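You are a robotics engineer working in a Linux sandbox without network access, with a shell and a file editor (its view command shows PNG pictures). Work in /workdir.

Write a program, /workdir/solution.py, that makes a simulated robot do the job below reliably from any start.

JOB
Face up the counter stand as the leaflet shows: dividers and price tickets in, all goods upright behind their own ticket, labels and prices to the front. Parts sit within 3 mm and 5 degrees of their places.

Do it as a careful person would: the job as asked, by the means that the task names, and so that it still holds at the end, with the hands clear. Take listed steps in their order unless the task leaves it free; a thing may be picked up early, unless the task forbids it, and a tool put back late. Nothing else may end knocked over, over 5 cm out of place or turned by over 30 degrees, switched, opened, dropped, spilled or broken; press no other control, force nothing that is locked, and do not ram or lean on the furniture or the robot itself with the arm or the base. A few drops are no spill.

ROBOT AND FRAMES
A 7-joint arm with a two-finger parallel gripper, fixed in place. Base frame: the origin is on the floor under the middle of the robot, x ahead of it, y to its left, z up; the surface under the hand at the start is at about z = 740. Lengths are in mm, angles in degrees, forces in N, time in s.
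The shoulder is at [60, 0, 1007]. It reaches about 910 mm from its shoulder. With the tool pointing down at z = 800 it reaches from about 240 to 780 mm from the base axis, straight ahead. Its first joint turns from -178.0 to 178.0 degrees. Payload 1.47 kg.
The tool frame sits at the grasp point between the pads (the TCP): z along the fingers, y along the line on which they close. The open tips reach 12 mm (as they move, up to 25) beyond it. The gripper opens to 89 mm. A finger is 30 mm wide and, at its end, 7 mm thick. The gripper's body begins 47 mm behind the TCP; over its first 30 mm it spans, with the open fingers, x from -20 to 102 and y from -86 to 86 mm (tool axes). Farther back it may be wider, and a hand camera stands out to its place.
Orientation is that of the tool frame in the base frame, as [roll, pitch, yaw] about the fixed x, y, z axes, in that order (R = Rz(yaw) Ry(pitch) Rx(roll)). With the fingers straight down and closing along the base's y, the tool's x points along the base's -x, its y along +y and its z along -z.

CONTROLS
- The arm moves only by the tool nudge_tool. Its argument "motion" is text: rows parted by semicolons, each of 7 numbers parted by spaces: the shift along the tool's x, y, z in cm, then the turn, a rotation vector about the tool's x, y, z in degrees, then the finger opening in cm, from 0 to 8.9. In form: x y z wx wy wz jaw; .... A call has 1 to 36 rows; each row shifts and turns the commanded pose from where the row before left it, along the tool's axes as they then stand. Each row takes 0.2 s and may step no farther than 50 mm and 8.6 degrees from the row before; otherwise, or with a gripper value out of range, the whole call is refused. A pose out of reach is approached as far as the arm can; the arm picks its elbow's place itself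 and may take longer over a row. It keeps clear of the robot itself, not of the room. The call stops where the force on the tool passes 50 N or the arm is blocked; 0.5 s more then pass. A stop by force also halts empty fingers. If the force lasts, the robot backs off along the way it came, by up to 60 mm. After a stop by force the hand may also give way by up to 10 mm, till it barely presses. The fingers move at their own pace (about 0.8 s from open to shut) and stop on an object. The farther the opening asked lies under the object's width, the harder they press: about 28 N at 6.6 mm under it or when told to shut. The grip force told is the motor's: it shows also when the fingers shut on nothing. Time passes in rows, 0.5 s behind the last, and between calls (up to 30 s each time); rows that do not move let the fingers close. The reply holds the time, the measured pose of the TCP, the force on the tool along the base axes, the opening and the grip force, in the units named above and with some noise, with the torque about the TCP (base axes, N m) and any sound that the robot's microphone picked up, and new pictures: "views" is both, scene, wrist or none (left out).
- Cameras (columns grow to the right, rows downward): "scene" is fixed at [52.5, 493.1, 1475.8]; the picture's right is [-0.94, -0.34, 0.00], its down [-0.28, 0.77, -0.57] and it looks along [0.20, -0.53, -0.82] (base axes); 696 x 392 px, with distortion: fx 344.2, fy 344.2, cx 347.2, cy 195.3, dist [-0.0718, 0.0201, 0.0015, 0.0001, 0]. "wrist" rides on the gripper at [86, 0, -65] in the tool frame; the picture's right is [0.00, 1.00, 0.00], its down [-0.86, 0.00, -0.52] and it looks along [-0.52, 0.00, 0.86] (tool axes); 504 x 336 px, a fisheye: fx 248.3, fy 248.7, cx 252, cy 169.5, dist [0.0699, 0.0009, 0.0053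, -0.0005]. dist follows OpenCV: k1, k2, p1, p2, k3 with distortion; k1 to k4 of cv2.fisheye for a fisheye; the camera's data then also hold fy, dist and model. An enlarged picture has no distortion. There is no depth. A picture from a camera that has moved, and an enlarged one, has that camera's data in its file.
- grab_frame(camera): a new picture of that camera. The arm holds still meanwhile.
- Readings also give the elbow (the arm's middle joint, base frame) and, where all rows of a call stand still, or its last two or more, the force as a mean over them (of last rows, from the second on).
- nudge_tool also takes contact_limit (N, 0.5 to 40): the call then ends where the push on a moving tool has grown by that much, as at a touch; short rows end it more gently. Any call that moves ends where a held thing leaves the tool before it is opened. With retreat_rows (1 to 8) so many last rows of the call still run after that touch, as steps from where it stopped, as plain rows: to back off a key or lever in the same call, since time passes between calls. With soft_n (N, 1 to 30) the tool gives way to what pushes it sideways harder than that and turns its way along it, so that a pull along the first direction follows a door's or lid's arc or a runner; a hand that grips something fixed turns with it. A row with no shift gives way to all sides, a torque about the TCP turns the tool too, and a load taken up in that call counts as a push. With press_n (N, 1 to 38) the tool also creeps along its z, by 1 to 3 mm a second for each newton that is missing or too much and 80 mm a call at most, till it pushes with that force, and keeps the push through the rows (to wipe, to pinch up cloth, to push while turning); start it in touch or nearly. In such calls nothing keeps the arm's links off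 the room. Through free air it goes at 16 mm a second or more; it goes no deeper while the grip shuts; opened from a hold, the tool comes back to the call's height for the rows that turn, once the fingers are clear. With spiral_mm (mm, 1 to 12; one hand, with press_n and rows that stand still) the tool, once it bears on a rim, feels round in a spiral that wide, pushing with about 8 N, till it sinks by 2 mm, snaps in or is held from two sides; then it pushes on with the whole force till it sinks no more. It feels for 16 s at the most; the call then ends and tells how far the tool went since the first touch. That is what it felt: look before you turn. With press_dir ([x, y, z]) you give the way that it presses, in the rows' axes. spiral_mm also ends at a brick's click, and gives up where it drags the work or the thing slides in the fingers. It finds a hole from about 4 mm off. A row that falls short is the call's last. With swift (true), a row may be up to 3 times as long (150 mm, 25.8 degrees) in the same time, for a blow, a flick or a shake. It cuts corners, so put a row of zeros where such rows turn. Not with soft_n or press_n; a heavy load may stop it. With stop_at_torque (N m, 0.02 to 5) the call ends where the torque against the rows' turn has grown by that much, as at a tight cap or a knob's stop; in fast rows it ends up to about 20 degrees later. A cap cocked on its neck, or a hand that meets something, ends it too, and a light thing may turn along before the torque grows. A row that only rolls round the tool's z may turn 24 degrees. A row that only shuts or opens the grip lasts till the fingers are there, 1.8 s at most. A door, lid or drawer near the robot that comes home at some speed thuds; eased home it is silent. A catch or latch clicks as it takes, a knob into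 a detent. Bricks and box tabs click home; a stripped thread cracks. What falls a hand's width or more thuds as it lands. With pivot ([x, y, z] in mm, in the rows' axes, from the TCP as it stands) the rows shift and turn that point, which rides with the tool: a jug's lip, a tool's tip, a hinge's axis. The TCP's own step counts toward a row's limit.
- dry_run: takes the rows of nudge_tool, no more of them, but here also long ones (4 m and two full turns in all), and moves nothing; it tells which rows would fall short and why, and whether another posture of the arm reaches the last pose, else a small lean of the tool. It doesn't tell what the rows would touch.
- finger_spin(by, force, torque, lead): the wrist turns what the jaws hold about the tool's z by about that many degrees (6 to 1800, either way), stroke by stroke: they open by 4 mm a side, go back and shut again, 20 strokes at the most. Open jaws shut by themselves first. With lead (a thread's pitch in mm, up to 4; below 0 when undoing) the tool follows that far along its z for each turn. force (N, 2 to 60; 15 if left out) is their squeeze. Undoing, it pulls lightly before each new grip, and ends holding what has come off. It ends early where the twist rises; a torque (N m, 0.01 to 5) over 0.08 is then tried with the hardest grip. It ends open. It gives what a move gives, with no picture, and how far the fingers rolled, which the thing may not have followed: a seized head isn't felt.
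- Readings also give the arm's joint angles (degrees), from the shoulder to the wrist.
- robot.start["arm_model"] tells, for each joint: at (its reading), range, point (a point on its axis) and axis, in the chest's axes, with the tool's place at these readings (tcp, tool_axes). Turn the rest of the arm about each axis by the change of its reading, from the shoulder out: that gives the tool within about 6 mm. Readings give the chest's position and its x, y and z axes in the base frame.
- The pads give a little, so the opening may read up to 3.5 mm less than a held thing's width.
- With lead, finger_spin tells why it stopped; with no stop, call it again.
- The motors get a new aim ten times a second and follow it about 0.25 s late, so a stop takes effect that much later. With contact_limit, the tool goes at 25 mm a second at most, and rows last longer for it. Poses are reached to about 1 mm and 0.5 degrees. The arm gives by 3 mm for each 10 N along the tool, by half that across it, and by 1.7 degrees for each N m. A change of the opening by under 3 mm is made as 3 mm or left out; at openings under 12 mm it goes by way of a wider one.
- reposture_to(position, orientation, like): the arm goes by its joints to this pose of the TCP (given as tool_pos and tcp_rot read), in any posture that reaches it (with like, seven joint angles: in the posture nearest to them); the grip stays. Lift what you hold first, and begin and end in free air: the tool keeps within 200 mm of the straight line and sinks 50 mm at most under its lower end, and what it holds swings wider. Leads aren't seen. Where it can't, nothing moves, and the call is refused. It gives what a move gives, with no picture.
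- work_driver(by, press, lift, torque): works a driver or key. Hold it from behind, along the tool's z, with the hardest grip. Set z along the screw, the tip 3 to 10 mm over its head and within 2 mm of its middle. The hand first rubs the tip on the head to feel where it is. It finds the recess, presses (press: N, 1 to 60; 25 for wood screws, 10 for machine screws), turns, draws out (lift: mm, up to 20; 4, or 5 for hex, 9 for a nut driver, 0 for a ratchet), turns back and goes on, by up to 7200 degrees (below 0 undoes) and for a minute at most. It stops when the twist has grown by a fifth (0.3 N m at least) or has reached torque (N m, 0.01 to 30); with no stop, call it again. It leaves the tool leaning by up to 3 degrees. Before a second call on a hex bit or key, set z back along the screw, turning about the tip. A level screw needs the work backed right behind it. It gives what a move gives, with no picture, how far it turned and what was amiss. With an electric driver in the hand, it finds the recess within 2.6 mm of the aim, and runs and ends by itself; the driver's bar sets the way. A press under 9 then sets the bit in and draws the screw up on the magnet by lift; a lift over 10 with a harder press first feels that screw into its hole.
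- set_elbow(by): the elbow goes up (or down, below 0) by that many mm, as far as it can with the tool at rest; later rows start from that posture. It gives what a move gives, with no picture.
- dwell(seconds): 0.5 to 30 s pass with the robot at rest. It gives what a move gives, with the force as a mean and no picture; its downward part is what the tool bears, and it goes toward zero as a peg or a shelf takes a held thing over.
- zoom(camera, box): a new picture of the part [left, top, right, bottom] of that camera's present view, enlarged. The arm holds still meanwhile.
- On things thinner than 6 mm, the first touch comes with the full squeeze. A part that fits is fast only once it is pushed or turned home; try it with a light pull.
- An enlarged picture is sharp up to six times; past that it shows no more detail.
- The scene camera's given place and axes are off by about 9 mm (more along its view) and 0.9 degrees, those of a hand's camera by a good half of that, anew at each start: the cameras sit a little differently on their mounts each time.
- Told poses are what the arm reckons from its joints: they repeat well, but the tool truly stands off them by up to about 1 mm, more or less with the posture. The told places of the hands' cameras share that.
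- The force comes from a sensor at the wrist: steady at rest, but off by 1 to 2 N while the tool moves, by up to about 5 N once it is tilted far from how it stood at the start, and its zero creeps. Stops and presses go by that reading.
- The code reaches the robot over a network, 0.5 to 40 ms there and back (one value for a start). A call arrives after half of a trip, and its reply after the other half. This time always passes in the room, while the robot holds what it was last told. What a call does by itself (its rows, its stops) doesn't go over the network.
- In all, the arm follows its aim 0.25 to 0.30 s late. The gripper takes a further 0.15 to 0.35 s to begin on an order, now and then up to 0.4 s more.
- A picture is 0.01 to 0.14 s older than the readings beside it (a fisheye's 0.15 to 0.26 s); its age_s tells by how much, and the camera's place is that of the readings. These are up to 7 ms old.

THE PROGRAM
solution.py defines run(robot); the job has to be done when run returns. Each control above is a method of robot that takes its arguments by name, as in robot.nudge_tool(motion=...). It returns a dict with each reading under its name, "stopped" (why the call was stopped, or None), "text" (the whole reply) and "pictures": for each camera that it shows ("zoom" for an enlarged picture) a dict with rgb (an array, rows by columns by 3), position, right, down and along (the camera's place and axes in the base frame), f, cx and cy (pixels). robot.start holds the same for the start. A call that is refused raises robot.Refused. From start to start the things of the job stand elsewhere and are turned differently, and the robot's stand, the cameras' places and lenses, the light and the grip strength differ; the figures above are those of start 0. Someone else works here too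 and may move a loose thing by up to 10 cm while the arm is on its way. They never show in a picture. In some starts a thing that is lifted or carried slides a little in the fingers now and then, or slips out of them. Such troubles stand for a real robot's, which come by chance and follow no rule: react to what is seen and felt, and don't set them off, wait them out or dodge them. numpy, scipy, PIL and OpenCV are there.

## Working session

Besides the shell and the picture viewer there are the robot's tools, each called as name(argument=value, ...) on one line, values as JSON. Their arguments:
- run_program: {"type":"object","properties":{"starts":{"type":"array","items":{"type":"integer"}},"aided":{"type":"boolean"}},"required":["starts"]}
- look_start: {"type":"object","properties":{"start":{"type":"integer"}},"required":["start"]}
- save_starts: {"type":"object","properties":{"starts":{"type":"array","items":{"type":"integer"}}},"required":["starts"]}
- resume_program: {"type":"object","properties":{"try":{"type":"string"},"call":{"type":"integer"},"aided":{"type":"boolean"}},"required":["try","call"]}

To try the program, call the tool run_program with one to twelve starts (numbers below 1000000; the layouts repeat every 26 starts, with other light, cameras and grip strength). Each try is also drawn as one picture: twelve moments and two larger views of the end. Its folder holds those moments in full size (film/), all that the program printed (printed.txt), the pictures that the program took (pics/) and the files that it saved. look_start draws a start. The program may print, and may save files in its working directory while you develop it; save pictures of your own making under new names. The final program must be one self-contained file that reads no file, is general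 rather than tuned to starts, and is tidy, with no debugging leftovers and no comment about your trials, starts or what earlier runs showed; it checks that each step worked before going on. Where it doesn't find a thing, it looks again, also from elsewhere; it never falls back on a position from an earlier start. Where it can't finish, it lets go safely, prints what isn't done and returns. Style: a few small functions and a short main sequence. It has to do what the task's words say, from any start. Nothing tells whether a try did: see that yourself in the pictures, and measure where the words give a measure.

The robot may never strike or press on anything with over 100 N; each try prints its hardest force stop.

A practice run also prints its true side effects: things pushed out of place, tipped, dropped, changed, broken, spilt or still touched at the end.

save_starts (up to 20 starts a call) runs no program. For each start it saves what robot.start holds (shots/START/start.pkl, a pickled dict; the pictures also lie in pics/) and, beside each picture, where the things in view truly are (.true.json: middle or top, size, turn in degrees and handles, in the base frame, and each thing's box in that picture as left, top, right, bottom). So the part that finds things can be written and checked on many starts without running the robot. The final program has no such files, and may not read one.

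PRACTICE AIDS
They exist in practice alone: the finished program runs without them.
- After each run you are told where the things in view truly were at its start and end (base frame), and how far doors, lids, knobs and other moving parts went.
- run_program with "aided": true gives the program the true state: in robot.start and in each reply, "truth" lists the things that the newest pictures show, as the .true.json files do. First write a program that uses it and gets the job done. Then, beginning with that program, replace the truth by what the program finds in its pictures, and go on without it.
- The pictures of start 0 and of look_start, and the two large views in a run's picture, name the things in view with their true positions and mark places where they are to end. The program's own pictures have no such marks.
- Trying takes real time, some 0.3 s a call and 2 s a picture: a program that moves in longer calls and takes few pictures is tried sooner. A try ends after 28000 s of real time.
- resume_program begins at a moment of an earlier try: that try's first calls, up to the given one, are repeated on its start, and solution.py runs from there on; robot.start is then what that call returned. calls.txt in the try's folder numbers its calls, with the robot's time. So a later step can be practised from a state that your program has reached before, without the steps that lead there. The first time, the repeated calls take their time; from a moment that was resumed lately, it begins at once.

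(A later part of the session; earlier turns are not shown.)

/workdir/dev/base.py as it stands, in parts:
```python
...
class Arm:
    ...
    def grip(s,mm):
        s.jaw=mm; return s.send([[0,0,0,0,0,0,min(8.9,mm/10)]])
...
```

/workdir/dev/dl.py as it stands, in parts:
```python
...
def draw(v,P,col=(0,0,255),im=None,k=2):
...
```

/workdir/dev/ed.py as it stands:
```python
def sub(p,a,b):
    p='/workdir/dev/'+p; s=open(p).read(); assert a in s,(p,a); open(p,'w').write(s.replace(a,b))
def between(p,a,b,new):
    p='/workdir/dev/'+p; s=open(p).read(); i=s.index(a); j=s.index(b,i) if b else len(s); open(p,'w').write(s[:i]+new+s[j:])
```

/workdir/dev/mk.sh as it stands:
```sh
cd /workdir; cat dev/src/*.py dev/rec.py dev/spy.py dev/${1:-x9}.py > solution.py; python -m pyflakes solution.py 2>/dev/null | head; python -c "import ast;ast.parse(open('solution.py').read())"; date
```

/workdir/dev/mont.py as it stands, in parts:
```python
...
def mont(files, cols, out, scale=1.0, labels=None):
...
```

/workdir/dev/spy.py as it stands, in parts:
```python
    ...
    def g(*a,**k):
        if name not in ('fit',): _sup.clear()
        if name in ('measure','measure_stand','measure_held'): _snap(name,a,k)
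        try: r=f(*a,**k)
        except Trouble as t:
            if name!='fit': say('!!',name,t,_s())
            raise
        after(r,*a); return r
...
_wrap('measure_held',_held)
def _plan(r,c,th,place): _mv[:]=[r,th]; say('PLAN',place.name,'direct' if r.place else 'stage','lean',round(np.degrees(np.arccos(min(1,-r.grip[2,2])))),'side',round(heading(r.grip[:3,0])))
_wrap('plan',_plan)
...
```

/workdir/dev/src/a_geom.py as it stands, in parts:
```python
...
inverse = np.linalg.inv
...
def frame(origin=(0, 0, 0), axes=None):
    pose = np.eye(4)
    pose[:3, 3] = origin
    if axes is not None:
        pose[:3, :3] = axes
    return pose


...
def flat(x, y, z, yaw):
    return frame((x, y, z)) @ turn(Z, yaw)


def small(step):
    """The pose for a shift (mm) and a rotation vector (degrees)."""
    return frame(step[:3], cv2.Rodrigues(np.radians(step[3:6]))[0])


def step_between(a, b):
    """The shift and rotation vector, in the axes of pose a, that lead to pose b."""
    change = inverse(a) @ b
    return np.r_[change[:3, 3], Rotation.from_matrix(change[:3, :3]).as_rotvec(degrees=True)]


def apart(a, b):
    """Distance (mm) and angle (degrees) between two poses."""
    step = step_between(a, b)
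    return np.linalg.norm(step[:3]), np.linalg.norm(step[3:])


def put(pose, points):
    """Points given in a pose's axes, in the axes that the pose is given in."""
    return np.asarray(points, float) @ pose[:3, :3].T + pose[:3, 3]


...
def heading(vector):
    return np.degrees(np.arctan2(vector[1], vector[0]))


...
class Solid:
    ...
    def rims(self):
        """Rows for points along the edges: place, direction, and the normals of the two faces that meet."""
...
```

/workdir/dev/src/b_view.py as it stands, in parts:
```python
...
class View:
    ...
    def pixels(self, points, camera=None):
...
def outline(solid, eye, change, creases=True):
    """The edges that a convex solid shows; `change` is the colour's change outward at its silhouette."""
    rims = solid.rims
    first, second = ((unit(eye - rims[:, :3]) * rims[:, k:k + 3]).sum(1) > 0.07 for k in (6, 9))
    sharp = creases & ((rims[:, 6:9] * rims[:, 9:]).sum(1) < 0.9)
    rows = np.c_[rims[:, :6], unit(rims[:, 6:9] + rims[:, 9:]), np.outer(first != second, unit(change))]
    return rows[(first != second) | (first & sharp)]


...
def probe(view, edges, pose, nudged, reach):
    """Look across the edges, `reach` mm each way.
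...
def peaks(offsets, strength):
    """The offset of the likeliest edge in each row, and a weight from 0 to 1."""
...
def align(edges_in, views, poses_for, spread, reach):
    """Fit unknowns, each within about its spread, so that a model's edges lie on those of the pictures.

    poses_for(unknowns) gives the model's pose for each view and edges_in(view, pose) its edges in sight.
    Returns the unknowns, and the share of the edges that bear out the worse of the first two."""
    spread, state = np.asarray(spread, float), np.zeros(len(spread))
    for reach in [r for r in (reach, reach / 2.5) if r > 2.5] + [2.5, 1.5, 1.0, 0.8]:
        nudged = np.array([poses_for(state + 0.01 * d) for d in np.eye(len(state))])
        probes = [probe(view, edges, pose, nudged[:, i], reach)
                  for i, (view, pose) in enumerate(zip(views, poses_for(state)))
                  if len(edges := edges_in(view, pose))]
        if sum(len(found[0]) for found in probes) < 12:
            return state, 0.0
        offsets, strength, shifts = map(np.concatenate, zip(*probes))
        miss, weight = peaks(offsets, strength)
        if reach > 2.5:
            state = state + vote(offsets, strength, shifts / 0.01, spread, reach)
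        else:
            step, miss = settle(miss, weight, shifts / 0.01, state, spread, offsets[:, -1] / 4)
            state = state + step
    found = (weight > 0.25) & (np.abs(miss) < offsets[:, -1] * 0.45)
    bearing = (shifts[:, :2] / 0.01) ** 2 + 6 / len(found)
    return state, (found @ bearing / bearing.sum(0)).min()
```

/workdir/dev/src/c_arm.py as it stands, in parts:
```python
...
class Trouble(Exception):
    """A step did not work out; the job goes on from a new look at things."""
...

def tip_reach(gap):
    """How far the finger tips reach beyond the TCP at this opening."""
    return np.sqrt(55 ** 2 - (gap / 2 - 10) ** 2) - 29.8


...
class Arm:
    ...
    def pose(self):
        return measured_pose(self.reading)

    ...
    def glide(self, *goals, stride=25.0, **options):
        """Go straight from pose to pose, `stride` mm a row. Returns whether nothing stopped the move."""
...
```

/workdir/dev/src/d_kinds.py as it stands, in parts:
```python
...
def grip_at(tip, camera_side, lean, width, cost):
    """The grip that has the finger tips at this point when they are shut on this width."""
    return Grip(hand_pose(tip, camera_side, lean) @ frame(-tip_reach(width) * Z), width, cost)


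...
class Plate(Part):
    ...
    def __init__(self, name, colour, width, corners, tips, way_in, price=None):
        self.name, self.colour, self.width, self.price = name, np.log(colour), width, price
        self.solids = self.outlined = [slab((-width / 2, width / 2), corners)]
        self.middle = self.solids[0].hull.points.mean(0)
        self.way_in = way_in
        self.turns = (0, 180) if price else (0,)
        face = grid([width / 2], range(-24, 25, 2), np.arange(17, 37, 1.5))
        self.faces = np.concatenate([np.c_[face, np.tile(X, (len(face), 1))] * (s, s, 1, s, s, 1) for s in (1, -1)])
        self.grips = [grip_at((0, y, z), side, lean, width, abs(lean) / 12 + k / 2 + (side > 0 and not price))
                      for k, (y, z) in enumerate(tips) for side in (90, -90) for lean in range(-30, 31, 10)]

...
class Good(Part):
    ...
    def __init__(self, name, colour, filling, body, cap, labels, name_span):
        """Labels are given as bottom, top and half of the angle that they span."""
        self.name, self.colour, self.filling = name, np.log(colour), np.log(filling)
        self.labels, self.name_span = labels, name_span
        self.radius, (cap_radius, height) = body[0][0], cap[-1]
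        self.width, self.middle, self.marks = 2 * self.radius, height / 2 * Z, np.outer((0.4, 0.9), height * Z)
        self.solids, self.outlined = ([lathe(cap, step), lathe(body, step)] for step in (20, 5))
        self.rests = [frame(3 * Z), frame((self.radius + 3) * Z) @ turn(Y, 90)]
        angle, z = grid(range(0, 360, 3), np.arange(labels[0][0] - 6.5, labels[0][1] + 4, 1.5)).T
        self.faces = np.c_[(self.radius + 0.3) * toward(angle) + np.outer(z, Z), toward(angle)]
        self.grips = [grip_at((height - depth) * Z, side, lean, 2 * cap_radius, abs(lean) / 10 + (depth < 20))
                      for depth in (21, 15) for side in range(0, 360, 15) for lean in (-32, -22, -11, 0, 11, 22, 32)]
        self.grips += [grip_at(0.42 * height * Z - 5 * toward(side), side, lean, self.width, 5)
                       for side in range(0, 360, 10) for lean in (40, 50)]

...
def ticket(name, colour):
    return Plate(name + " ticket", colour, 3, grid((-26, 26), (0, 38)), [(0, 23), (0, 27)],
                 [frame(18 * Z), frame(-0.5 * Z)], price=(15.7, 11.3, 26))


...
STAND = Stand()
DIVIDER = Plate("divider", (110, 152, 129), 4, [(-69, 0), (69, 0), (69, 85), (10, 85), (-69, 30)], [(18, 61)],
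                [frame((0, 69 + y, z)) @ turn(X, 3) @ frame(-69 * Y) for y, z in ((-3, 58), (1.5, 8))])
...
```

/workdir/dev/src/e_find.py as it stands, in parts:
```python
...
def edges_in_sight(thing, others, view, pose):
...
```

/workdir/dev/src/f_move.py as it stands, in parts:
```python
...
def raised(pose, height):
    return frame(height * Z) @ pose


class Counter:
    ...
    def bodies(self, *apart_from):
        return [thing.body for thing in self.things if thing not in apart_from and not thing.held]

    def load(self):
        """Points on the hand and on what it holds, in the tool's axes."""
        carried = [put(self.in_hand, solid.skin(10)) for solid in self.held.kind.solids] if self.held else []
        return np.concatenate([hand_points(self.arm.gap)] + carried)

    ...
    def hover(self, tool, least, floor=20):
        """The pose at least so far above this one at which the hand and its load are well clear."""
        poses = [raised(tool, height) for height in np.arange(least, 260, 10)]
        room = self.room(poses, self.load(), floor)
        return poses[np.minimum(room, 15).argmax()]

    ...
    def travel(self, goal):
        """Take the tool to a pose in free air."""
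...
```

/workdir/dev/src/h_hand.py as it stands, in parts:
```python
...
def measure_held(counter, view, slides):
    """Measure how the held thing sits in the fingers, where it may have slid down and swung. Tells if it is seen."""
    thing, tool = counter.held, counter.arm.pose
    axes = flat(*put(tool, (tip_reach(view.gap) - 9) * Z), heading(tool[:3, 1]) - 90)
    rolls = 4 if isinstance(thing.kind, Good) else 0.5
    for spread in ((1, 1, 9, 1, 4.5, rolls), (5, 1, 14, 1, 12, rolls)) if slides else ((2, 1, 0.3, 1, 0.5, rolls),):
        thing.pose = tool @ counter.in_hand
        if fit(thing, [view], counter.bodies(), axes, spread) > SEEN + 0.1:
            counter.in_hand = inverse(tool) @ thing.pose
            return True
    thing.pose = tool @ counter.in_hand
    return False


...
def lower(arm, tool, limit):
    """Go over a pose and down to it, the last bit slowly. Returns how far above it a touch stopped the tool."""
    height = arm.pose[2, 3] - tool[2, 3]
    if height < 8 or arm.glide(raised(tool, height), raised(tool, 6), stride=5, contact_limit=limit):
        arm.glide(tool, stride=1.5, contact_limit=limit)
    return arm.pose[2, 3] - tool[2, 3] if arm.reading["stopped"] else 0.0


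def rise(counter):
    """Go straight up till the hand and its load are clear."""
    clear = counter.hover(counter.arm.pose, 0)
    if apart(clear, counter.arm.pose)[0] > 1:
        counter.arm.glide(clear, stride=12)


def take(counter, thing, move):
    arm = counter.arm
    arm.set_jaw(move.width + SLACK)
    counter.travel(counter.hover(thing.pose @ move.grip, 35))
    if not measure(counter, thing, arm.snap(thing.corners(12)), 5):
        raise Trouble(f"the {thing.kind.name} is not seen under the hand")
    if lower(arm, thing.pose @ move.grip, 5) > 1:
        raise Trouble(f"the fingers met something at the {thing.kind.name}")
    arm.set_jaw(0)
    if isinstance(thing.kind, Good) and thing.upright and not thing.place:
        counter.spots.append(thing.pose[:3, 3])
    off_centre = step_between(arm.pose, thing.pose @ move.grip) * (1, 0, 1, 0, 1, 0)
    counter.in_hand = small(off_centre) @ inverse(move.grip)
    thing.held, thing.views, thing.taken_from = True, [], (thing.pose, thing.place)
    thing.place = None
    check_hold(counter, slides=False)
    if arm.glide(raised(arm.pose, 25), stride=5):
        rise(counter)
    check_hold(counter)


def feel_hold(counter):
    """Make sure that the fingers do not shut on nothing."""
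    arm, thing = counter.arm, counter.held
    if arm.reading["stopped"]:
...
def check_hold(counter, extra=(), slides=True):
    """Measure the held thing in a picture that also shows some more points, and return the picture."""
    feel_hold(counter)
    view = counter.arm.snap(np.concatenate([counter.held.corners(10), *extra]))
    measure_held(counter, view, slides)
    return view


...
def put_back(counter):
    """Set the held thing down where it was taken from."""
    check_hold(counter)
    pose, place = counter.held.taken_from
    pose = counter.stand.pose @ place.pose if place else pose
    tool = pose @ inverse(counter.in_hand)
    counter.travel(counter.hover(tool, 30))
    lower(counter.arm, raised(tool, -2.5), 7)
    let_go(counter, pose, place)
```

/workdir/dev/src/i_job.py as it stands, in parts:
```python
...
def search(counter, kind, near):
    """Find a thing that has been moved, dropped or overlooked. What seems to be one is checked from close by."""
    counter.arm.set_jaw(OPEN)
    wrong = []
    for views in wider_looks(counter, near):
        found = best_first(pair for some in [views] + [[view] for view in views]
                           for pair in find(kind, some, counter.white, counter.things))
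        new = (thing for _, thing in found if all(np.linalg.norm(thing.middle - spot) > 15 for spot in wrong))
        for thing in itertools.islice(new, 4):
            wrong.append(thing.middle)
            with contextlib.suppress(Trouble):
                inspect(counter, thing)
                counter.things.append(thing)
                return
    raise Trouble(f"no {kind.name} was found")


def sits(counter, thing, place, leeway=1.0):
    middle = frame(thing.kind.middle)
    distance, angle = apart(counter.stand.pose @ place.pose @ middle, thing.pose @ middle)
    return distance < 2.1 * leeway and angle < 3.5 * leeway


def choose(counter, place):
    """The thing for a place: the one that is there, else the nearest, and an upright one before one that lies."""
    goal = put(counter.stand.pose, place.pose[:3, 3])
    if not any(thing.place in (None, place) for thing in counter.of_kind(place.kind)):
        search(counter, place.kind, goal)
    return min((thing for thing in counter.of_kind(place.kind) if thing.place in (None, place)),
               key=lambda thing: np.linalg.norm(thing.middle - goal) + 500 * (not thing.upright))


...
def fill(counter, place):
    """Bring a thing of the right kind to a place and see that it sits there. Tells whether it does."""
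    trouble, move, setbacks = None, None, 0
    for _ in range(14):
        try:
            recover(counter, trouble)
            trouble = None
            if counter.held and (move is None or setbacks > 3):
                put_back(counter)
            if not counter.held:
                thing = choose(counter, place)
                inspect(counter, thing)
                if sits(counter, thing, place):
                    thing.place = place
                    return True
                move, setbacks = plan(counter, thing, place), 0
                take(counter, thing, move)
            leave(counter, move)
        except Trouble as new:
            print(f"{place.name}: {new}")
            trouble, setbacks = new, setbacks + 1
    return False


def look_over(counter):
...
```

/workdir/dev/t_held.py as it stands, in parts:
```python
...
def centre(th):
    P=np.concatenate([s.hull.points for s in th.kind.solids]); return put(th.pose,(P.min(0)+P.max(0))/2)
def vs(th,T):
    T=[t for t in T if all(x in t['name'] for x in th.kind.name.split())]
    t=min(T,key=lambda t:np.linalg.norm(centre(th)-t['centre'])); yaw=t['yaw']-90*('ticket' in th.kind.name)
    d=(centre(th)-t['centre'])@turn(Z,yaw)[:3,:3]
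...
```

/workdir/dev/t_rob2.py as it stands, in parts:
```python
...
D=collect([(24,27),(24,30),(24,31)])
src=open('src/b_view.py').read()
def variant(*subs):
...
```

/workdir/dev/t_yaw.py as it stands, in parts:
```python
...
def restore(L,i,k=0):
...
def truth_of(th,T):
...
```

View /workdir/dev/a.png

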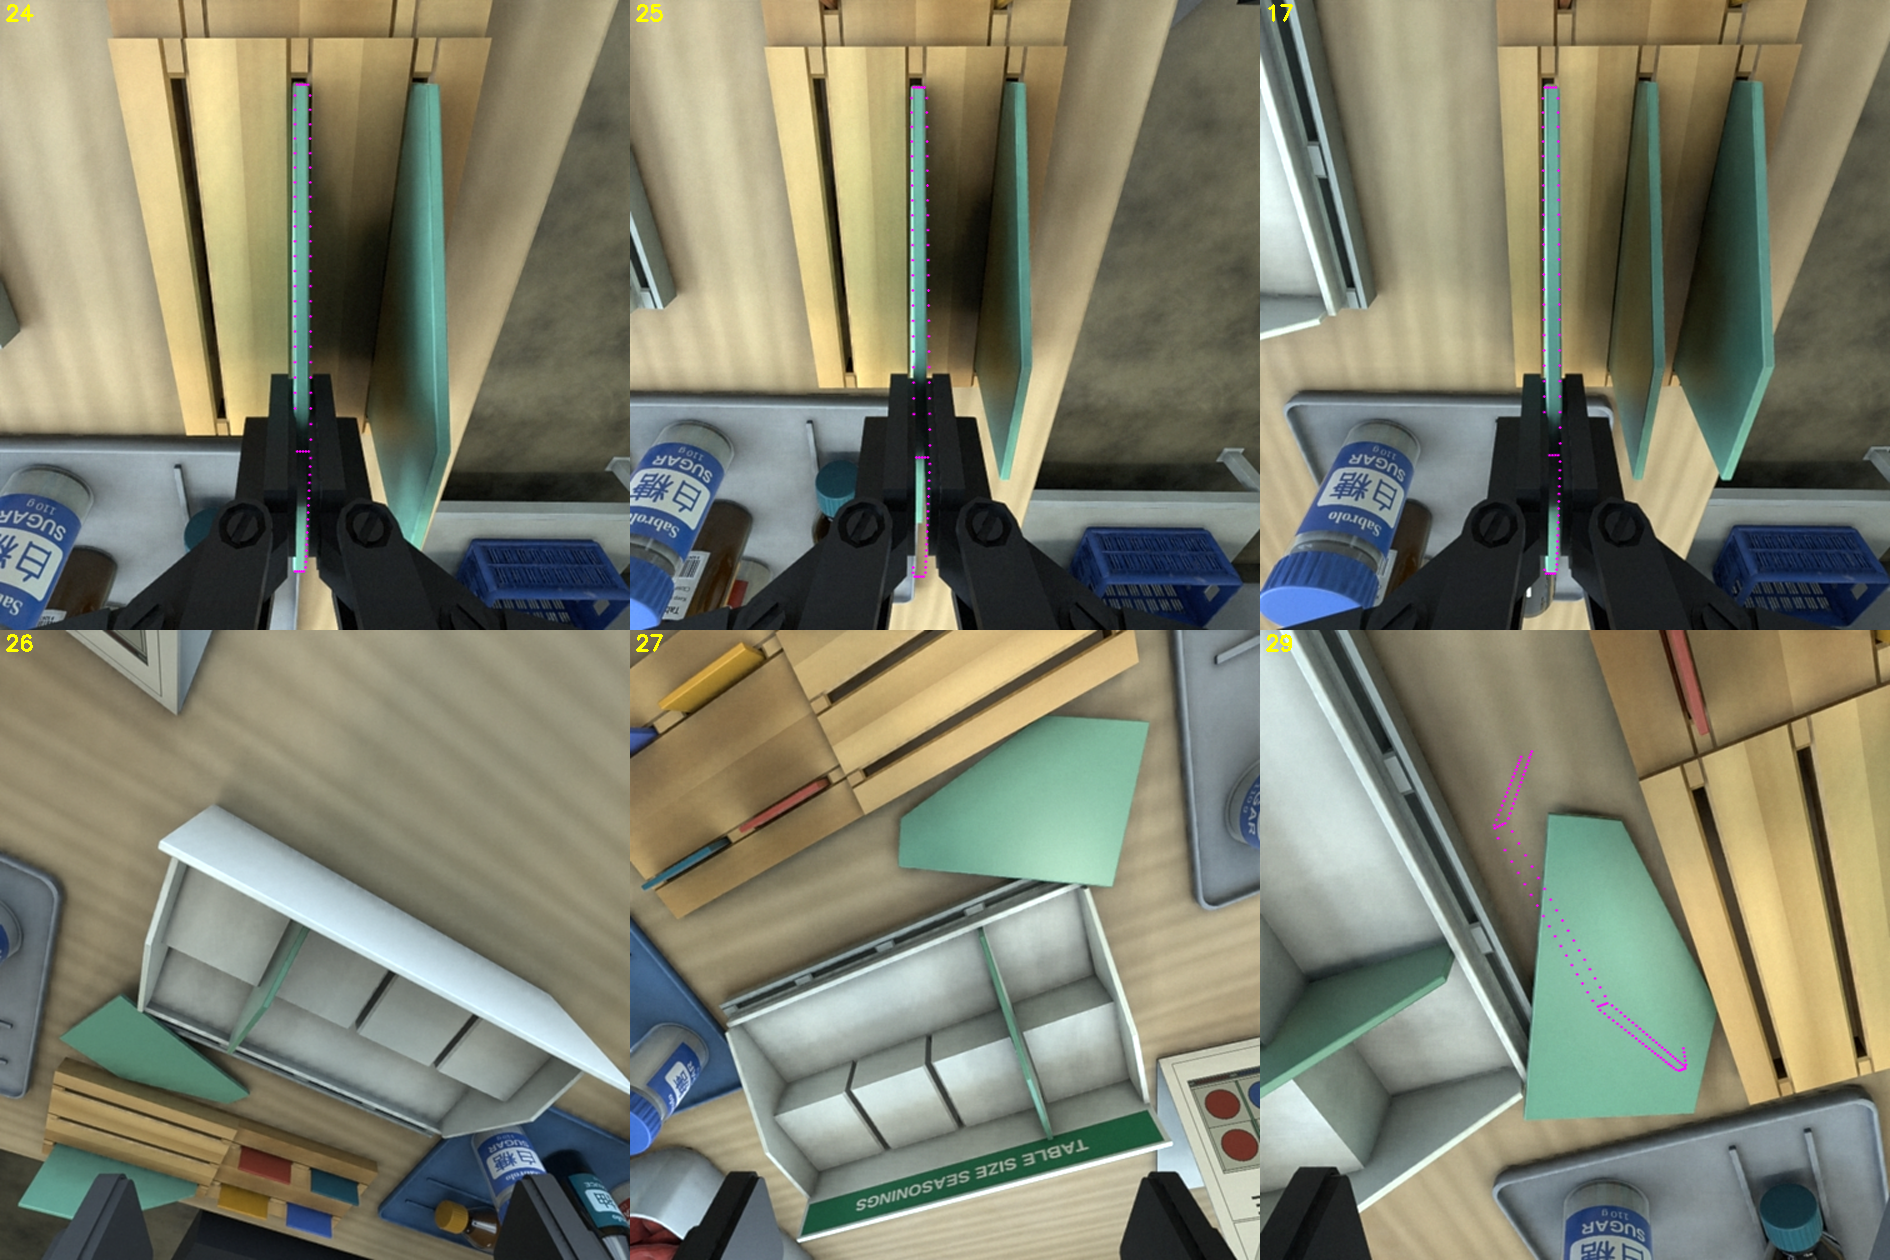

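```bash
cd /workdir/dev; cat > t_slide.py <<'EOF'
# true slides in the fingers, from logs
import sys,re,glob
import numpy as np
for f in sorted(sum([glob.glob(f'/workdir/runs/{r}*/log.txt') for r in sys.argv[1:]],[])):
    out=[]; name=''; seq=[]
    def flush():
        if seq and (max(x for x in seq if not isinstance(x,str))>2.2 or any(isinstance(x,str) for x in seq)): out.append(f'{name}:'+','.join(x if isinstance(x,str) else f'{x:.0f}' for x in seq))
    n=0
    for l in open(f):
        if 'PLAN' in l: flush(); name=' '.join(l.split('PLAN')[1].split()[:-5])[:14]; seq=[]; n+=1
        m=re.search(r'held (\w+).*slid \[(.*?)\] err \[(.*?)\]',l)
        if m: s=list(map(float,m[2].split())); e=list(map(float,m[3].split())); seq.append(np.hypot(s[0],s[2])*np.sign(s[2])+(e[2] if 'stage' not in name else 0))
        if 'left the tool' in l and 'STOP' in l: seq.append('DROP-'+l.split('STOP')[1].split()[0][:3])
    flush(); print(f.split('/')[-2],n,' | '.join(out))
EOF
python t_slide.py 021 022 023 024 029
```

```text
021_start27 7 divider 1:-0,8,8 | divider 1:0,0,5 | soy sauce tick:1,3,3
022_start27 13 vinegar ticket:-1,-1,3,3,3,3 | back sugar jar:-0,35
023_start27 20 divider 2:-1,10,10,9,10 | divider 3:-0,-1,3,3 | vinegar ticket:-1,0,5,6 | back vinegar b:3,3,3,2 | back vinegar b:3,3,3,3 | back vinegar b:1,6,7,7 | back vinegar b:3,3,3,2 | back vinegar b:2,3,2,2 | back vinegar b:2,2,2,1 | back vinegar b:3,3,3,2
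023_start30 21 divider 1:1,1,6,6 | salt ticket:1,0,1,3 | back sugar jar:2,3,2,2 | back salt jar:3,2,3,2 | back vinegar b:3,4,3,4 | back vinegar b:3,6,6,6 | back vinegar b:4,3,3,4 | back vinegar b:3,3,2,3 | back vinegar b:4,3,3,3 | back vinegar b:3,3,3,2 | back vinegar b:4,3,3,3 | back vinegar b:2,3,2,2 | back vinegar b:3,3,2,3
024_start27 4 divider 2:-1,-0,5,5 | soy sauce tick:0,DROP-nud
024_start30 19 divider 1:2,1,5,4 | salt ticket:1,0,4,4 | back soy sauce:1,15,15,15
024_start31 16 back salt jar:-0,-1,4,3
029_start27 18 divider 1:-2,DROP-nud | divider 1:-1,0,16,19 | back vinegar b:-0,1,3,4
029_start30 3 divider 2:1,17,DROP-rep | divider 2:1,1,6,6
```

```bash
cd /workdir/dev; python - <<'EOF'
from ed import *
f='src/b_view.py'
sub(f,"sharp = creases & ((rims[:, 6:9] * rims[:, 9:]).sum(1) < 0.9)","sharp = creases & ((rims[:, 6:9] * rims[:, 9:]).sum(1) < 0.7)")
sub(f,"Returns the unknowns, and the share of the edges that bear out the worse of the first two.","The first three unknowns are a shift. Returns them all, and the support: the share of the edges\n    that bear the shift out, along its worst axis.")
sub(f,"bearing = (shifts[:, :2] / 0.01) ** 2 + 6 / len(found)","bearing = (shifts[:, :3 if spread[2] > 2.9 else 2] / 0.01) ** 2 + 6 / len(found)")
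f='src/d_kinds.py'
sub(f,'''        self.grips = [grip_at((0, y, z), side, lean, width, abs(lean) / 12 + k / 2 + (side > 0 and not price))
                      for k, (y, z) in enumerate(tips) for side in (90, -90) for lean in range(-30, 31, 10)]''',
'''        self.grips = [grip_at((0, y, z + abs(lean) / 4), side, lean, width, abs(lean) / 10)
                      for side, (y, z) in zip((90, -90), tips) for lean in range(-30, 31, 10)]''')
sub(f,'[(0, 23), (0, 27)]','[(0, 20.5)] * 2')
sub(f,'[(18, 61)]','[(14, 50), (24, 56)]')
sub(f,'''abs(lean) / 10 + (depth < 20))
                      for depth in (21, 15) for side''','''abs(lean) / 10 + 6 - depth / 5)
                      for depth in (29, 22, 15) for side''')
f='src/h_hand.py'
sub(f,"((1, 1, 9, 1, 4.5, rolls), (5, 1, 14, 1, 12, rolls))","((1, 1, 9, 1, 4.5, rolls), (2, 1, 22, 1, 8, rolls), (6, 1, 22, 1, 15, rolls))")
sub(f,'''    check_hold(counter, slides=False)
    if arm.glide(raised(arm.pose, 25), stride=5):
        rise(counter)
    check_hold(counter)
''','''    check_hold(counter, slides=False)
    at_first = counter.in_hand
    if arm.glide(raised(arm.pose, 25), stride=5):
        rise(counter)
    check_hold(counter)
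    if apart(at_first, counter.in_hand)[0] > 10:
        put_back(counter)
        raise Trouble(f"the {thing.kind.name} slid too far in the fingers")
''')
sub(f,'''    counter.travel(counter.hover(tool, 30))
    lower(counter.arm, raised(tool, -2.5), 7)''','''    if np.linalg.norm((tool - counter.arm.pose)[:2, 3]) > 15:
        counter.travel(counter.hover(tool, 30))
    lower(counter.arm, raised(tool, -2.5), 7)''')
f='src/i_job.py'
between(f,'def sits(','def choose(','''def sits(counter, thing, place, leeway=1.0):
    """Whether a thing is in a place. It cannot sit too low, so that is put down to the measuring."""
    middle = frame(thing.kind.middle)
    x, y, z, *turned = step_between(counter.stand.pose @ place.pose @ middle, thing.pose @ middle)
    return np.linalg.norm((x, y, max(z, 0))) < 2.1 * leeway and np.linalg.norm(turned) < 3.5 * leeway


''')
sub(f,"    for _ in range(14):\n","    for _ in range(14):\n")
sub(f,'''            trouble, setbacks = new, setbacks + 1
''','''            trouble, setbacks = new, setbacks + 1
            if isinstance(new, Missing):
                break
''')
sub(f,'raise Trouble(f"no {kind.name} was found")','raise Missing(f"no {kind.name} was found")')
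sub('src/c_arm.py','''def tip_reach''','''class Missing(Trouble):
    """A thing was looked for everywhere in vain."""


def tip_reach''')
sub('spy.py',"'side',round(heading(r.grip[:3,0])))","'side',round(heading(r.grip[:3,0])),'tipz',round(put(r.grip,tip_reach(r.width)*Z)[2]))")
sub('t_slide.py',"split()[:-5]","split()[:-7]")
EOF
cat > t_held2.py <<'EOF'
from t_yaw import *
for run,start in eval(sys.argv[1]):
    L=load(run,start); n=0
    for i in range(len(L)):
        for k,s in enumerate(L[i].get('calls',[])):
            if s['name']=='measure_held':
                c,name,args,kw=restore(L,i,k); th=c.held; S=[]
                f=fit; g=measure_held.__globals__
                def fit2(*a): r=f(*a); S.append(round(float(r),2)); return r
                g['fit']=fit2; ok=measure_held(c,*args,**kw); g['fit']=f
                t=truth_of(th,L[i]['truth']); e=centre(th)-t['centre']; n+=1
                if not ok or len(S)>1 or np.linalg.norm(e)>2.6: print(run,start,i,th.kind.name,ok,S,vs(th,L[i]['truth']))
    print(n)
EOF
python t_held2.py "[(29,30),(29,27),(24,30),(24,31)]"
```

```text
29 30 25 divider True [0.36, 0.86] [-0.8 -1.  -0.3]   0.5/0
10
29 27 96 vinegar bottle False [0.39, 0.41, 0.41] [ 1.2  1.3 -0.2]   0.3/0
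71
24 30 110 soy sauce bottle False [0.59] [ 0.4 -1.  -0.2]   0.4/0
24 30 111 soy sauce bottle True [0.59, 0.57, 0.62] [ 0.1 -1.3  0.1]   0.3/0
70
24 31 18 divider True [0.26, 0.61] [-0.3  0.3  0.5]   2.9/3
24 31 82 salt jar True [0.68] [1.5 2.6 1. ]      2.2/1
24 31 119 sugar jar False [0.0] [-0.6 -0.6 -0.7]   0.2/0
24 31 126 sugar jar False [0.0] [ 0.7 -0.1 -1. ]   0.1/0
24 31 128 sugar jar False [0.55, 0.58, 0.59] [-0.6 -0.1  0.2]   0.4/1
62
```

```bash
cd /workdir/dev; sh mk.sh; cat > sm.py <<'EOF'
# summary of a run's logs
import sys,glob,re
for f in sorted(glob.glob(f'/workdir/runs/{int(sys.argv[1]):03d}_*/log.txt')):
    print('==',f.split('/')[-2]); L=open(f).read().split('\n'); end=next((i for i,l in enumerate(L) if 'LOOK_OVER' in l),None)
    for l in L:
        if re.search(r'!!|STOP|SOUND|SEARCH|PUT_BACK|LOOK_OVER|SITS.*False|held False|EVAL',l): print(re.sub(r'; the commanded.*|the held thing ','',re.sub(r' +',' ',l))[:140])
EOF
```

```text
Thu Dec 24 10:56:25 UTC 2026
```

run_program(starts=[30,31,32,33], aided=true)

```text
start 30: the program ran to its end; ended at 1014 s after 696 calls; force stops 0; side effects: none; picture: runs/030_start30/film.png
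truly, at the start (base frame, mm): counter stand middle [531.0, 214.0, 802.0], turned -91.0 degrees; lane divider middle [288.0, 320.0, 787.0], turned 1.0 degrees; lane divider middle [324.0, 321.0, 787.0], turned 1.0 degrees; lane divider middle [360.0, 322.0, 787.0], turned 1.0 degrees; soy sauce price ticket middle [358.0, 130.0, 764.0], turned -89.0 degrees; small soy sauce bottle middle [370.0, 550.0, 767.0], turned 0.0 degrees; small soy sauce bottle middle [470.0, -75.0, 819.0], turned 80.0 degrees; vinegar price ticket middle [297.0, 202.0, 764.0], turned -89.0 degrees; small vinegar bottle middle [470.0, 555.0, 819.0], turned -165.0 degrees; small vinegar bottle middle [370.0, -70.0, 767.0], turned -180.0 degrees; sugar price ticket middle [299.0, 128.0, 764.0], turned -89.0 degrees; small sugar jar middle [470.0, 471.0, 795.0], turned -30.0 degrees; small sugar jar middle [470.0, 9.0, 795.0], turned 130.0 degrees; salt price ticket middle [357.0, 204.0, 764.0], turned -89.0 degrees; small salt jar middle [470.0, 639.0, 795.0], turned 40.0 degrees; small salt jar middle [469.0, -177.0, 795.0], turned -166.0 degrees
truly, at the end (base frame, mm): counter stand middle [531.0, 214.0, 802.0], turned -91.0 degrees; lane divider middle [536.0, 146.0, 794.0], turned -91.0 degrees; lane divider middle [536.0, 213.0, 794.0], turned -91.0 degrees; lane divider middle [538.0, 282.0, 794.0], turned -91.0 degrees; soy sauce price ticket middle [458.0, 317.0, 765.0], turned -91.0 degrees; small soy sauce bottle middle [504.0, 316.0, 827.0], turned -92.0 degrees; small soy sauce bottle middle [574.0, 315.0, 872.0], turned -89.0 degrees; vinegar price ticket middle [457.0, 249.0, 765.0], turned -91.0 degrees; small vinegar bottle middle [573.0, 247.0, 872.0], turned -91.0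 degrees; small vinegar bottle middle [502.0, 248.0, 827.0], turned -91.0 degrees; sugar price ticket middle [456.0, 181.0, 765.0], turned -91.0 degrees; small sugar jar middle [501.0, 180.0, 803.0], turned -90.0 degrees; small sugar jar middle [572.0, 179.0, 848.0], turned -90.0 degrees; salt price ticket middle [455.0, 113.0, 765.0], turned -91.0 degrees; small salt jar middle [501.0, 112.0, 803.0], turned -91.0 degrees; small salt jar middle [571.0, 111.0, 848.0], turned -90.0 degrees

start 31: the program ran to its end; ended at 685 s after 468 calls; force stops 0; side effects: none; picture: runs/030_start31/film.png
truly, at the start (base frame, mm): counter stand middle [312.0, 484.0, 802.0], turned -40.0 degrees; lane divider middle [97.0, 404.0, 787.0], turned 47.0 degrees; lane divider middle [122.0, 431.0, 787.0], turned 47.0 degrees; lane divider middle [146.0, 457.0, 787.0], turned 47.0 degrees; soy sauce price ticket middle [283.0, 323.0, 764.0], turned -43.0 degrees; small soy sauce bottle middle [-21.0, 615.0, 767.0], turned 45.0 degrees; small soy sauce bottle middle [491.0, 244.0, 819.0], turned 125.0 degrees; vinegar price ticket middle [188.0, 329.0, 764.0], turned -43.0 degrees; small vinegar bottle middle [46.0, 689.0, 819.0], turned -120.0 degrees; small vinegar bottle middle [417.0, 177.0, 767.0], turned -135.0 degrees; sugar price ticket middle [243.0, 279.0, 764.0], turned -43.0 degrees; small sugar jar middle [105.0, 630.0, 795.0], turned 15.0 degrees; small sugar jar middle [432.0, 303.0, 795.0], turned 175.0 degrees; salt price ticket middle [229.0, 373.0, 764.0], turned -43.0 degrees; small salt jar middle [-13.0, 749.0, 795.0], turned 85.0 degrees; small salt jar middle [551.0, 185.0, 795.0], turned -100.0 degrees
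truly, at the end (base frame, mm): counter stand middle [313.0, 484.0, 802.0], turned -40.0 degrees; lane divider middle [368.0, 445.0, 794.0], turned -40.0 degrees; lane divider middle [316.0, 488.0, 794.0], turned -40.0 degrees; lane divider middle [264.0, 532.0, 794.0], turned -40.0 degrees; soy sauce price ticket middle [187.0, 493.0, 765.0], turned -40.0 degrees; small soy sauce bottle middle [-21.0, 615.0, 767.0], turned 45.0 degrees; small soy sauce bottle middle [491.0, 244.0, 819.0], turned 125.0 degrees; vinegar price ticket middle [239.0, 450.0, 765.0], turned -40.0 degrees; small vinegar bottle middle [46.0, 689.0, 819.0], turned -120.0 degrees; small vinegar bottle middle [417.0, 177.0, 767.0], turned -135.0 degrees; sugar price ticket middle [245.0, 276.0, 770.0], turned -43.0 degrees; small sugar jar middle [105.0, 630.0, 795.0], turned 15.0 degrees; small sugar jar middle [432.0, 303.0, 795.0], turned 175.0 degrees; salt price ticket middle [229.0, 373.0, 764.0], turned -43.0 degrees; small salt jar middle [-13.0, 749.0, 795.0], turned 85.0 degrees; small salt jar middle [551.0, 185.0, 795.0], turned -100.0 degrees
sugar ticket: the sugar ticket met something on its way in
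sugar ticket: the sugar ticket met something on its way in
sugar ticket: the sugar ticket met something on its way in
sugar ticket: the sugar ticket met something on its way in
sugar ticket: the sugar ticket is not where it was
sugar ticket: no sugar ticket was found

start 32: the program ran to its end; ended at 1216 s after 802 calls; force stops 0; side effects: none; picture: runs/030_start32/film.png
truly, at the start (base frame, mm): counter stand middle [442.0, 511.0, 802.0], turned -26.0 degrees; lane divider middle [233.0, 395.0, 787.0], turned 45.0 degrees; lane divider middle [258.0, 421.0, 787.0], turned 45.0 degrees; lane divider middle [284.0, 446.0, 787.0], turned 45.0 degrees; soy sauce price ticket middle [415.0, 306.0, 764.0], turned -45.0 degrees; small soy sauce bottle middle [120.0, 615.0, 767.0], turned 45.0 degrees; small soy sauce bottle middle [633.0, 244.0, 819.0], turned 125.0 degrees; vinegar price ticket middle [320.0, 316.0, 764.0], turned -45.0 degrees; small vinegar bottle middle [187.0, 689.0, 819.0], turned -120.0 degrees; small vinegar bottle middle [559.0, 177.0, 767.0], turned -135.0 degrees; sugar price ticket middle [373.0, 264.0, 764.0], turned -45.0 degrees; small sugar jar middle [247.0, 630.0, 795.0], turned 15.0 degrees; small sugar jar middle [573.0, 303.0, 795.0], turned 175.0 degrees; salt price ticket middle [363.0, 358.0, 764.0], turned -45.0 degrees; small salt jar middle [128.0, 749.0, 795.0], turned 85.0 degrees; small salt jar middle [692.0, 185.0, 795.0], turned -100.0 degrees
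truly, at the end (base frame, mm): counter stand middle [442.0, 511.0, 802.0], turned -26.0 degrees; lane divider middle [506.0, 486.0, 794.0], turned -26.0 degrees; lane divider middle [444.0, 516.0, 794.0], turned -26.0 degrees; lane divider middle [384.0, 545.0, 794.0], turned -26.0 degrees; soy sauce price ticket middle [318.0, 490.0, 765.0], turned -26.0 degrees; small soy sauce bottle middle [339.0, 529.0, 827.0], turned -27.0 degrees; small soy sauce bottle middle [369.0, 594.0, 872.0], turned -28.0 degrees; vinegar price ticket middle [379.0, 460.0, 765.0], turned -26.0 degrees; small vinegar bottle middle [429.0, 562.0, 872.0], turned -27.0 degrees; small vinegar bottle middle [399.0, 500.0, 827.0], turned -26.0 degrees; sugar price ticket middle [440.0, 430.0, 765.0], turned -26.0 degrees; small sugar jar middle [460.0, 470.0, 803.0], turned -25.0 degrees; small sugar jar middle [491.0, 533.0, 848.0], turned -26.0 degrees; salt price ticket middle [501.0, 399.0, 765.0], turned -27.0 degrees; small salt jar middle [521.0, 439.0, 803.0], turned -26.0 degrees; small salt jar middle [552.0, 502.0, 848.0], turned -26.0 degrees

start 33: the program ran to its end; ended at 1026 s after 692 calls; force stops 0; side effects: none; picture: runs/030_start33/film.png
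truly, at the start (base frame, mm): counter stand middle [384.0, 428.0, 802.0], turned -32.0 degrees; lane divider middle [162.0, 325.0, 787.0], turned 45.0 degrees; lane divider middle [187.0, 350.0, 787.0], turned 45.0 degrees; lane divider middle [213.0, 375.0, 787.0], turned 45.0 degrees; soy sauce price ticket middle [344.0, 235.0, 764.0], turned -45.0 degrees; small soy sauce bottle middle [50.0, 544.0, 767.0], turned 45.0 degrees; small soy sauce bottle middle [562.0, 173.0, 819.0], turned 125.0 degrees; vinegar price ticket middle [250.0, 245.0, 764.0], turned -45.0 degrees; small vinegar bottle middle [117.0, 619.0, 819.0], turned -120.0 degrees; small vinegar bottle middle [488.0, 106.0, 767.0], turned -135.0 degrees; sugar price ticket middle [302.0, 193.0, 764.0], turned -45.0 degrees; small sugar jar middle [176.0, 559.0, 795.0], turned 15.0 degrees; small sugar jar middle [503.0, 233.0, 795.0], turned 175.0 degrees; salt price ticket middle [292.0, 288.0, 764.0], turned -45.0 degrees; small salt jar middle [57.0, 678.0, 795.0], turned 85.0 degrees; small salt jar middle [636.0, 103.0, 795.0], turned 37.0 degrees
truly, at the end (base frame, mm): counter stand middle [384.0, 428.0, 802.0], turned -32.0 degrees; lane divider middle [445.0, 397.0, 794.0], turned -32.0 degrees; lane divider middle [387.0, 433.0, 794.0], turned -31.0 degrees; lane divider middle [329.0, 469.0, 794.0], turned -32.0 degrees; soy sauce price ticket middle [258.0, 420.0, 765.0], turned -32.0 degrees; small soy sauce bottle middle [282.0, 458.0, 827.0], turned -32.0 degrees; small soy sauce bottle middle [319.0, 517.0, 872.0], turned -33.0 degrees; vinegar price ticket middle [316.0, 384.0, 765.0], turned -32.0 degrees; small vinegar bottle middle [376.0, 481.0, 872.0], turned -32.0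 degrees; small vinegar bottle middle [340.0, 422.0, 827.0], turned -31.0 degrees; sugar price ticket middle [374.0, 349.0, 765.0], turned -32.0 degrees; small sugar jar middle [398.0, 386.0, 803.0], turned -32.0 degrees; small sugar jar middle [434.0, 446.0, 848.0], turned -32.0 degrees; salt price ticket middle [431.0, 313.0, 765.0], turned -32.0 degrees; small salt jar middle [455.0, 350.0, 803.0], turned -31.0 degrees; small salt jar middle [493.0, 410.0, 848.0], turned -33.0 degrees
```

```bash
cd /workdir/dev; python sm.py 30; python t_slide.py 030; grep -A32 "PLAN sugar ticket" ../runs/030_start31/log.txt | cut -c1-175 | head -42
```

```text
== 030_start30
 1014 #696 p149 LOOK_OVER []
== 030_start31
 99 #73 p18 held False 0.22 0.22 0.22 gap 3.9 slid [ 0.7 -0.9 -0.1 -0.1 0.4 -0.1] err [ 1.2 -0. -0.3] yaw 0.1 tilt 3.0/3
 390 #269 p59 !! leave the sugar ticket met something on its way in 
 402 #275 p60 !! leave the sugar ticket met something on its way in 
 417 #283 p62 !! leave the sugar ticket met something on its way in 
 432 #291 p64 !! leave the sugar ticket met something on its way in 
 447 #301 p65 PUT_BACK None
 469 #317 p68 !! inspect the sugar ticket is not where it was 0.25
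 505 #339 p73 !! inspect the sugar ticket is not where it was 0.41
 520 #349 p75 !! inspect the sugar ticket is not where it was 0.26
 530 #357 p77 !! inspect the sugar ticket is not where it was 0.14
 540 #365 p79 !! inspect the sugar ticket is not where it was 0.04
 570 #385 p84 !! inspect the sugar ticket is not where it was 0.18
 581 #393 p86 !! inspect the sugar ticket is not where it was 0.03
 588 #399 p87 !! inspect the arm refused a move: it found no way there; nothing moved 0.19
 600 #407 p89 !! inspect the sugar ticket is not where it was 0.21
 635 #431 p96 !! inspect the sugar ticket is not where it was 0.23
 647 #439 p98 !! inspect the sugar ticket is not where it was 0.21
 657 #446 p100 !! inspect the sugar ticket is not where it was 0.30
 668 #454 p102 !! inspect the sugar ticket is not where it was 0.14
 668 #454 p102 !! search no sugar ticket was found 0.14
 685 #465 p104 LOOK_OVER ['sugar ticket', 'salt ticket', 'back sugar jar', 'back salt jar', 'back vinegar bottle', 'back soy sauce bottle', 
== 030_start32
 934 #628 p131 held False 0.51 0.52 0.55 gap 29.1 slid [-0.5 0.4 -0. -0.4 0. 0.2] err [ 0.8 -0.3 -1.4] yaw -0.6 tilt 0.1/0
 964 #647 p135 SITS front vinegar bottle False [ 3.2 0.9 -0.1 0. 0. 2. ]
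 992 #663 p138 held False 0.41 0.42 0.42 gap 29.1 slid [-0. 0.1 0.2 -0. 0.1 -0.3] err [-0.6 -0.1 -0.9] yaw 0.5 tilt 0.3/0
 993 #665 p139 held False 0.42 0.42 0.42 gap 29.1 slid [-0. 0.1 0.2 -0. 0.1 -0.3] err [-0.4 -1.2 -0.7] yaw -0.2 tilt 0.3/1
 1142 #759 p157 SITS front soy sauce bottle False [ 2.4 0.2 -0. 0. -0. -0.3]
 1216 #802 p166 LOOK_OVER []
== 030_start33
 525 #367 p83 held False 0.54 0.54 0.54 gap 50.2 slid [ 0.5 -0.5 -0.5 -0.2 -0.3 -1.1] err [-0.3 -0.9 0.6] yaw 0.9 tilt 0.3/0
 572 #396 p89 held False 0.40 0.40 0.39 gap 29.6 slid [-0.2 -0.6 0.4 -0. -0. -0.4] err [ 0.9 0.2 -0.2] yaw -0.1 tilt 0.2/0
 809 #551 p121 held False 0.53 gap 46.0 slid [-0.2 -0. -0.1 0. -0.4 -0. ] err [ 0.2 0.4 -1. ] yaw 0.8 tilt 90.0/90
 813 #554 p122 held False 0.58 0.58 0.58 gap 46.0 slid [-0.2 -0. -0.1 0. -0.4 -0. ] err [ 0.4 0.3 -0.1] yaw 0.8 tilt 90.0/90
 825 #563 p124 held False 0.57 0.59 0.59 gap 46.0 slid [-0.1 0. -0.5 -0.1 0.9 0. ] err [-0.4 0.3 -1. ] yaw -1.0 tilt 0.2/1
 931 #632 p137 held False 0.57 0.52 0.60 gap 45.2 slid [ 0.4 -0.1 0.4 1.2 0.3 0.4] err [ 0.6 -1.1 -0. ] yaw 2.0 tilt 0.2/1
 935 #635 p138 held False 0.52 0.52 0.50 gap 45.2 slid [ 0.4 -0.1 0.4 1.2 0.3 0.4] err [ 0.5 -1.1 -0.3] yaw 2.0 tilt 0.2/1
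 1026 #692 p148 LOOK_OVER []
030_start30 17 back salt jar:1,1,6,6 | front soy sauc:1,1,3,4
030_start31 6 divider 2:1,0,4,4 | sugar ticket:-0,0,-1,-4,-2,-2,-2,-0,3,3
030_start32 19 
030_start33 17 divider 2:0,-1,6,6 | vinegar ticket:1,6,6,6 | back soy sauce:-0,-0,2,2 | front salt jar:1,0,2,2 | front vinegar :0,0,6,6
   353 #246  p54   PLAN sugar ticket direct lean 0 side -90 tipz 21
   364 #253  p55     measure sugar ticket True 0.78 0.74 faced err [-0.  -0.5 -0.1] yaw 0.3 tilt 0.0/0
   369 #255  p55     lower 0.0 off [-0.  -0.3  0.3] [-0.  -0.  -0.2] F [-0.5 -0.4  0.2] 
   371 #257  p56     held True 0.68 gap 2.7 slid [ 0.2  0.  -0.2 -0.2  0.1  0. ] err [ 0.1 -0.7 -0.1] yaw -0.5 tilt 0.2/0
   374 #260  p57     held True 0.85 gap 2.7 slid [-0.1  0.1  0.2 -0.1 -0.1  0.2] err [ 0.1 -0.3 -0.2] yaw -0.7 tilt 0.1/0
   379 #265  p58     held True 0.49 0.49 0.68 gap 2.7 slid [  5.5   0.3 -13.8  -0.1   4.3   0.2] err [-0.6 -8.  13.5] yaw 0.1 tilt 4.4/0
   379 #265  p58     stand 0.71 err [-1.6 -0.   0.1] yaw 0.1 tilt 0.1/0
   388 #267  p58     lower 0.0 off [ 0.4  0.2 -3.3] [-0.1 -0.5 -0.2] F [-1.6 -2.1  6.1] 
   388 #268  p59     held True 0.68 gap 2.7 slid [ 7.8 -0.1 -8.2 -0.6  0.9  0.1] err [-0.1 -9.3  7.4] yaw -0.6 tilt 3.9/5
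   388 #268  p59     stand 0.87 err [-1.   0.2  0.1] yaw 0.1 tilt 0.1/0
   390 #269  p59     lower 17.6 off [ -0.4   0.2 -17.6] [-0.3 -0.1 -0.1] F [-0.4 -0.5  0.6] stopped in row 4: the force on the tool changed by as much a
   390 #269  p59   !! leave the sugar ticket met something on its way in 
   395 #273  p60     held True 0.68 gap 2.7 slid [  5.9   0.  -14.4  -0.1   4.2   0. ] err [ 0.3 -8.8 13.7] yaw 0.3 tilt 3.3/2
   395 #273  p60     stand 0.67 err [-1.4 -0.1  0.1] yaw 0.1 tilt 0.1/0
   402 #275  p60     lower 3.7 off [ 0.7  0.5 -3.8] [-0. -0. -0.] F [-0.4 -0.7  0.6] stopped in row 5: the force on the tool changed by as much a
   402 #275  p60   !! leave the sugar ticket met something on its way in 
   407 #279  p61     held True 0.59 0.70 gap 2.7 slid [  3.8  -0.  -11.6   0.1   5.9  -0.1] err [-0.1 -8.5 10.3] yaw 0.3 tilt 1.7/5
   407 #279  p61     stand 0.67 err [-1.4 -0.2  0.1] yaw 0.1 tilt 0.1/0
   415 #281  p61     lower 0.0 off [-0.1 -0.1 -0. ] [ 0.  -0.  -0.1] F [-0.2 -0.3  1. ] 
   415 #282  p62     held True 0.63 gap 2.7 slid [ 2.7  0.2 -9.7 -0.   7.8 -0.2] err [-0.  -7.9  8.3] yaw 0.3 tilt 1.9/7
   415 #282  p62     stand 0.81 err [-1.3  0.2  0.1] yaw 0.2 tilt 0.1/0
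   417 #283  p62     lower 15.9 off [ -1.7   0.6 -15.8] [-0.1  0.1 -0. ] F [-0.4 -0.8  1. ] stopped in row 4: the force on the tool changed by as much a
   417 #283  p62   !! leave the sugar ticket met something on its way in 
   422 #287  p63     held True 0.46 0.59 0.67 gap 2.7 slid [-1.1 -0.3 -5.5 -0.9  9.6 -0.3] err [ 0.6 -4.4  5.2] yaw 0.5 tilt 2.1/8
   422 #287  p63     stand 0.74 err [-1.6 -0.2  0.1] yaw 0.1 tilt 0.1/0
   430 #289  p63     lower 0.0 off [-0.   0.3 -0.4] [ 0.   0.2 -0.2] F [-0.1 -0.4  0.4] 
   430 #290  p64     held True 0.72 gap 2.7 slid [-1.6 -0.3 -1.4 -1.  12.8 -0.5] err [ 0.2 -4.7  5.5] yaw 0.4 tilt 3.4/9
   430 #290  p64     stand 0.81 err [-1.3  0.1  0.1] yaw 0.3 tilt 0.1/0
   432 #291  p64     lower 10.7 off [ -2.8  -0.4 -10.3] [-0.5 -0.2  0.1] F [-0.2 -0.7  1. ] stopped in row 4: the force on the tool changed by as much a
   432 #291  p64   !! leave the sugar ticket met something on its way in 
   435 #294  p65     held True 0.86 gap 2.7 slid [-1.8 -0.1 -1.2 -1.3 13.2 -0.4] err [-0.2 -4.4  5. ] yaw 0.1 tilt 0.7/13
   443 #299  p65     lower 13.2 off [ -2.7  -0.3 -12.9] [-0.1  0.3 -0.4] F [-0.8 -0.9  1.7] stopped in row 9: the force on the tool changed by as much a
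   447 #301  p65   PUT_BACK None
```

```bash
cd /workdir/dev; cat > t_hv.py <<'EOF'
# in-hand pictures with the edges of the prior pose: green found, red not.  args: run start p ...
from t_yaw import *
ims=[]; lab=[]; cache={}
for run,start,i in eval(sys.argv[1]):
    L=cache.get((run,start)) or cache.setdefault((run,start),load(run,start))
    k=[s['name'] for s in L[i]['calls']].index('measure_held'); c,name,(view,*rest),kw=restore(L,i,k); th=c.held; th.pose=c.arm.pose@c.in_hand
    axes=flat(*put(c.arm.pose,(tip_reach(view.gap)-9)*Z),heading(c.arm.pose[:3,1])-90); start_=inverse(axes)@th.pose
    st,sup=align(functools.partial(edges_in_sight,th,c.bodies()),[view],lambda s:[axes@small(s)@start_],(1,1,3,1,2,2),0); th.pose=axes@small(st)@start_
    E=edges_in_sight(th,c.bodies(),view,th.pose); off,s,sh=probe(view,E,th.pose,np.array([th.pose]),0.8); miss,w=peaks(off,s); ok=(w>.25)&(abs(miss)<off[:,-1]*.6)
    im=draw(view,put(th.pose,E[ok,:3]),(0,255,0),k=3); draw(view,put(th.pose,E[~ok,:3]),(0,0,255),im,k=3)
    uv=view.pixels(np.concatenate([put(th.pose,x.hull.points) for x in th.kind.solids])).clip(0)*3; m=((uv.min(0)+uv.max(0))/2); h=np.ptp(uv,axis=0).max()/2+30
    im=cv2.warpAffine(im,np.array([[1,0,h*0.6-m[0]],[0,1,h-m[1]]])*(330/h),(396,660),flags=cv2.INTER_CUBIC); ims.append(im); lab.append(f'{start}/{i} {sup:.2f}')
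mont(ims,min(len(ims),5),'a.png',1,lab)
EOF
python t_hv.py "[(30,31,57),(30,31,58),(30,31,50),(30,31,18),(30,32,131),(30,32,138),(30,33,83),(30,33,89),(30,33,121),(30,33,137)]"
```

```text
(no output)
```

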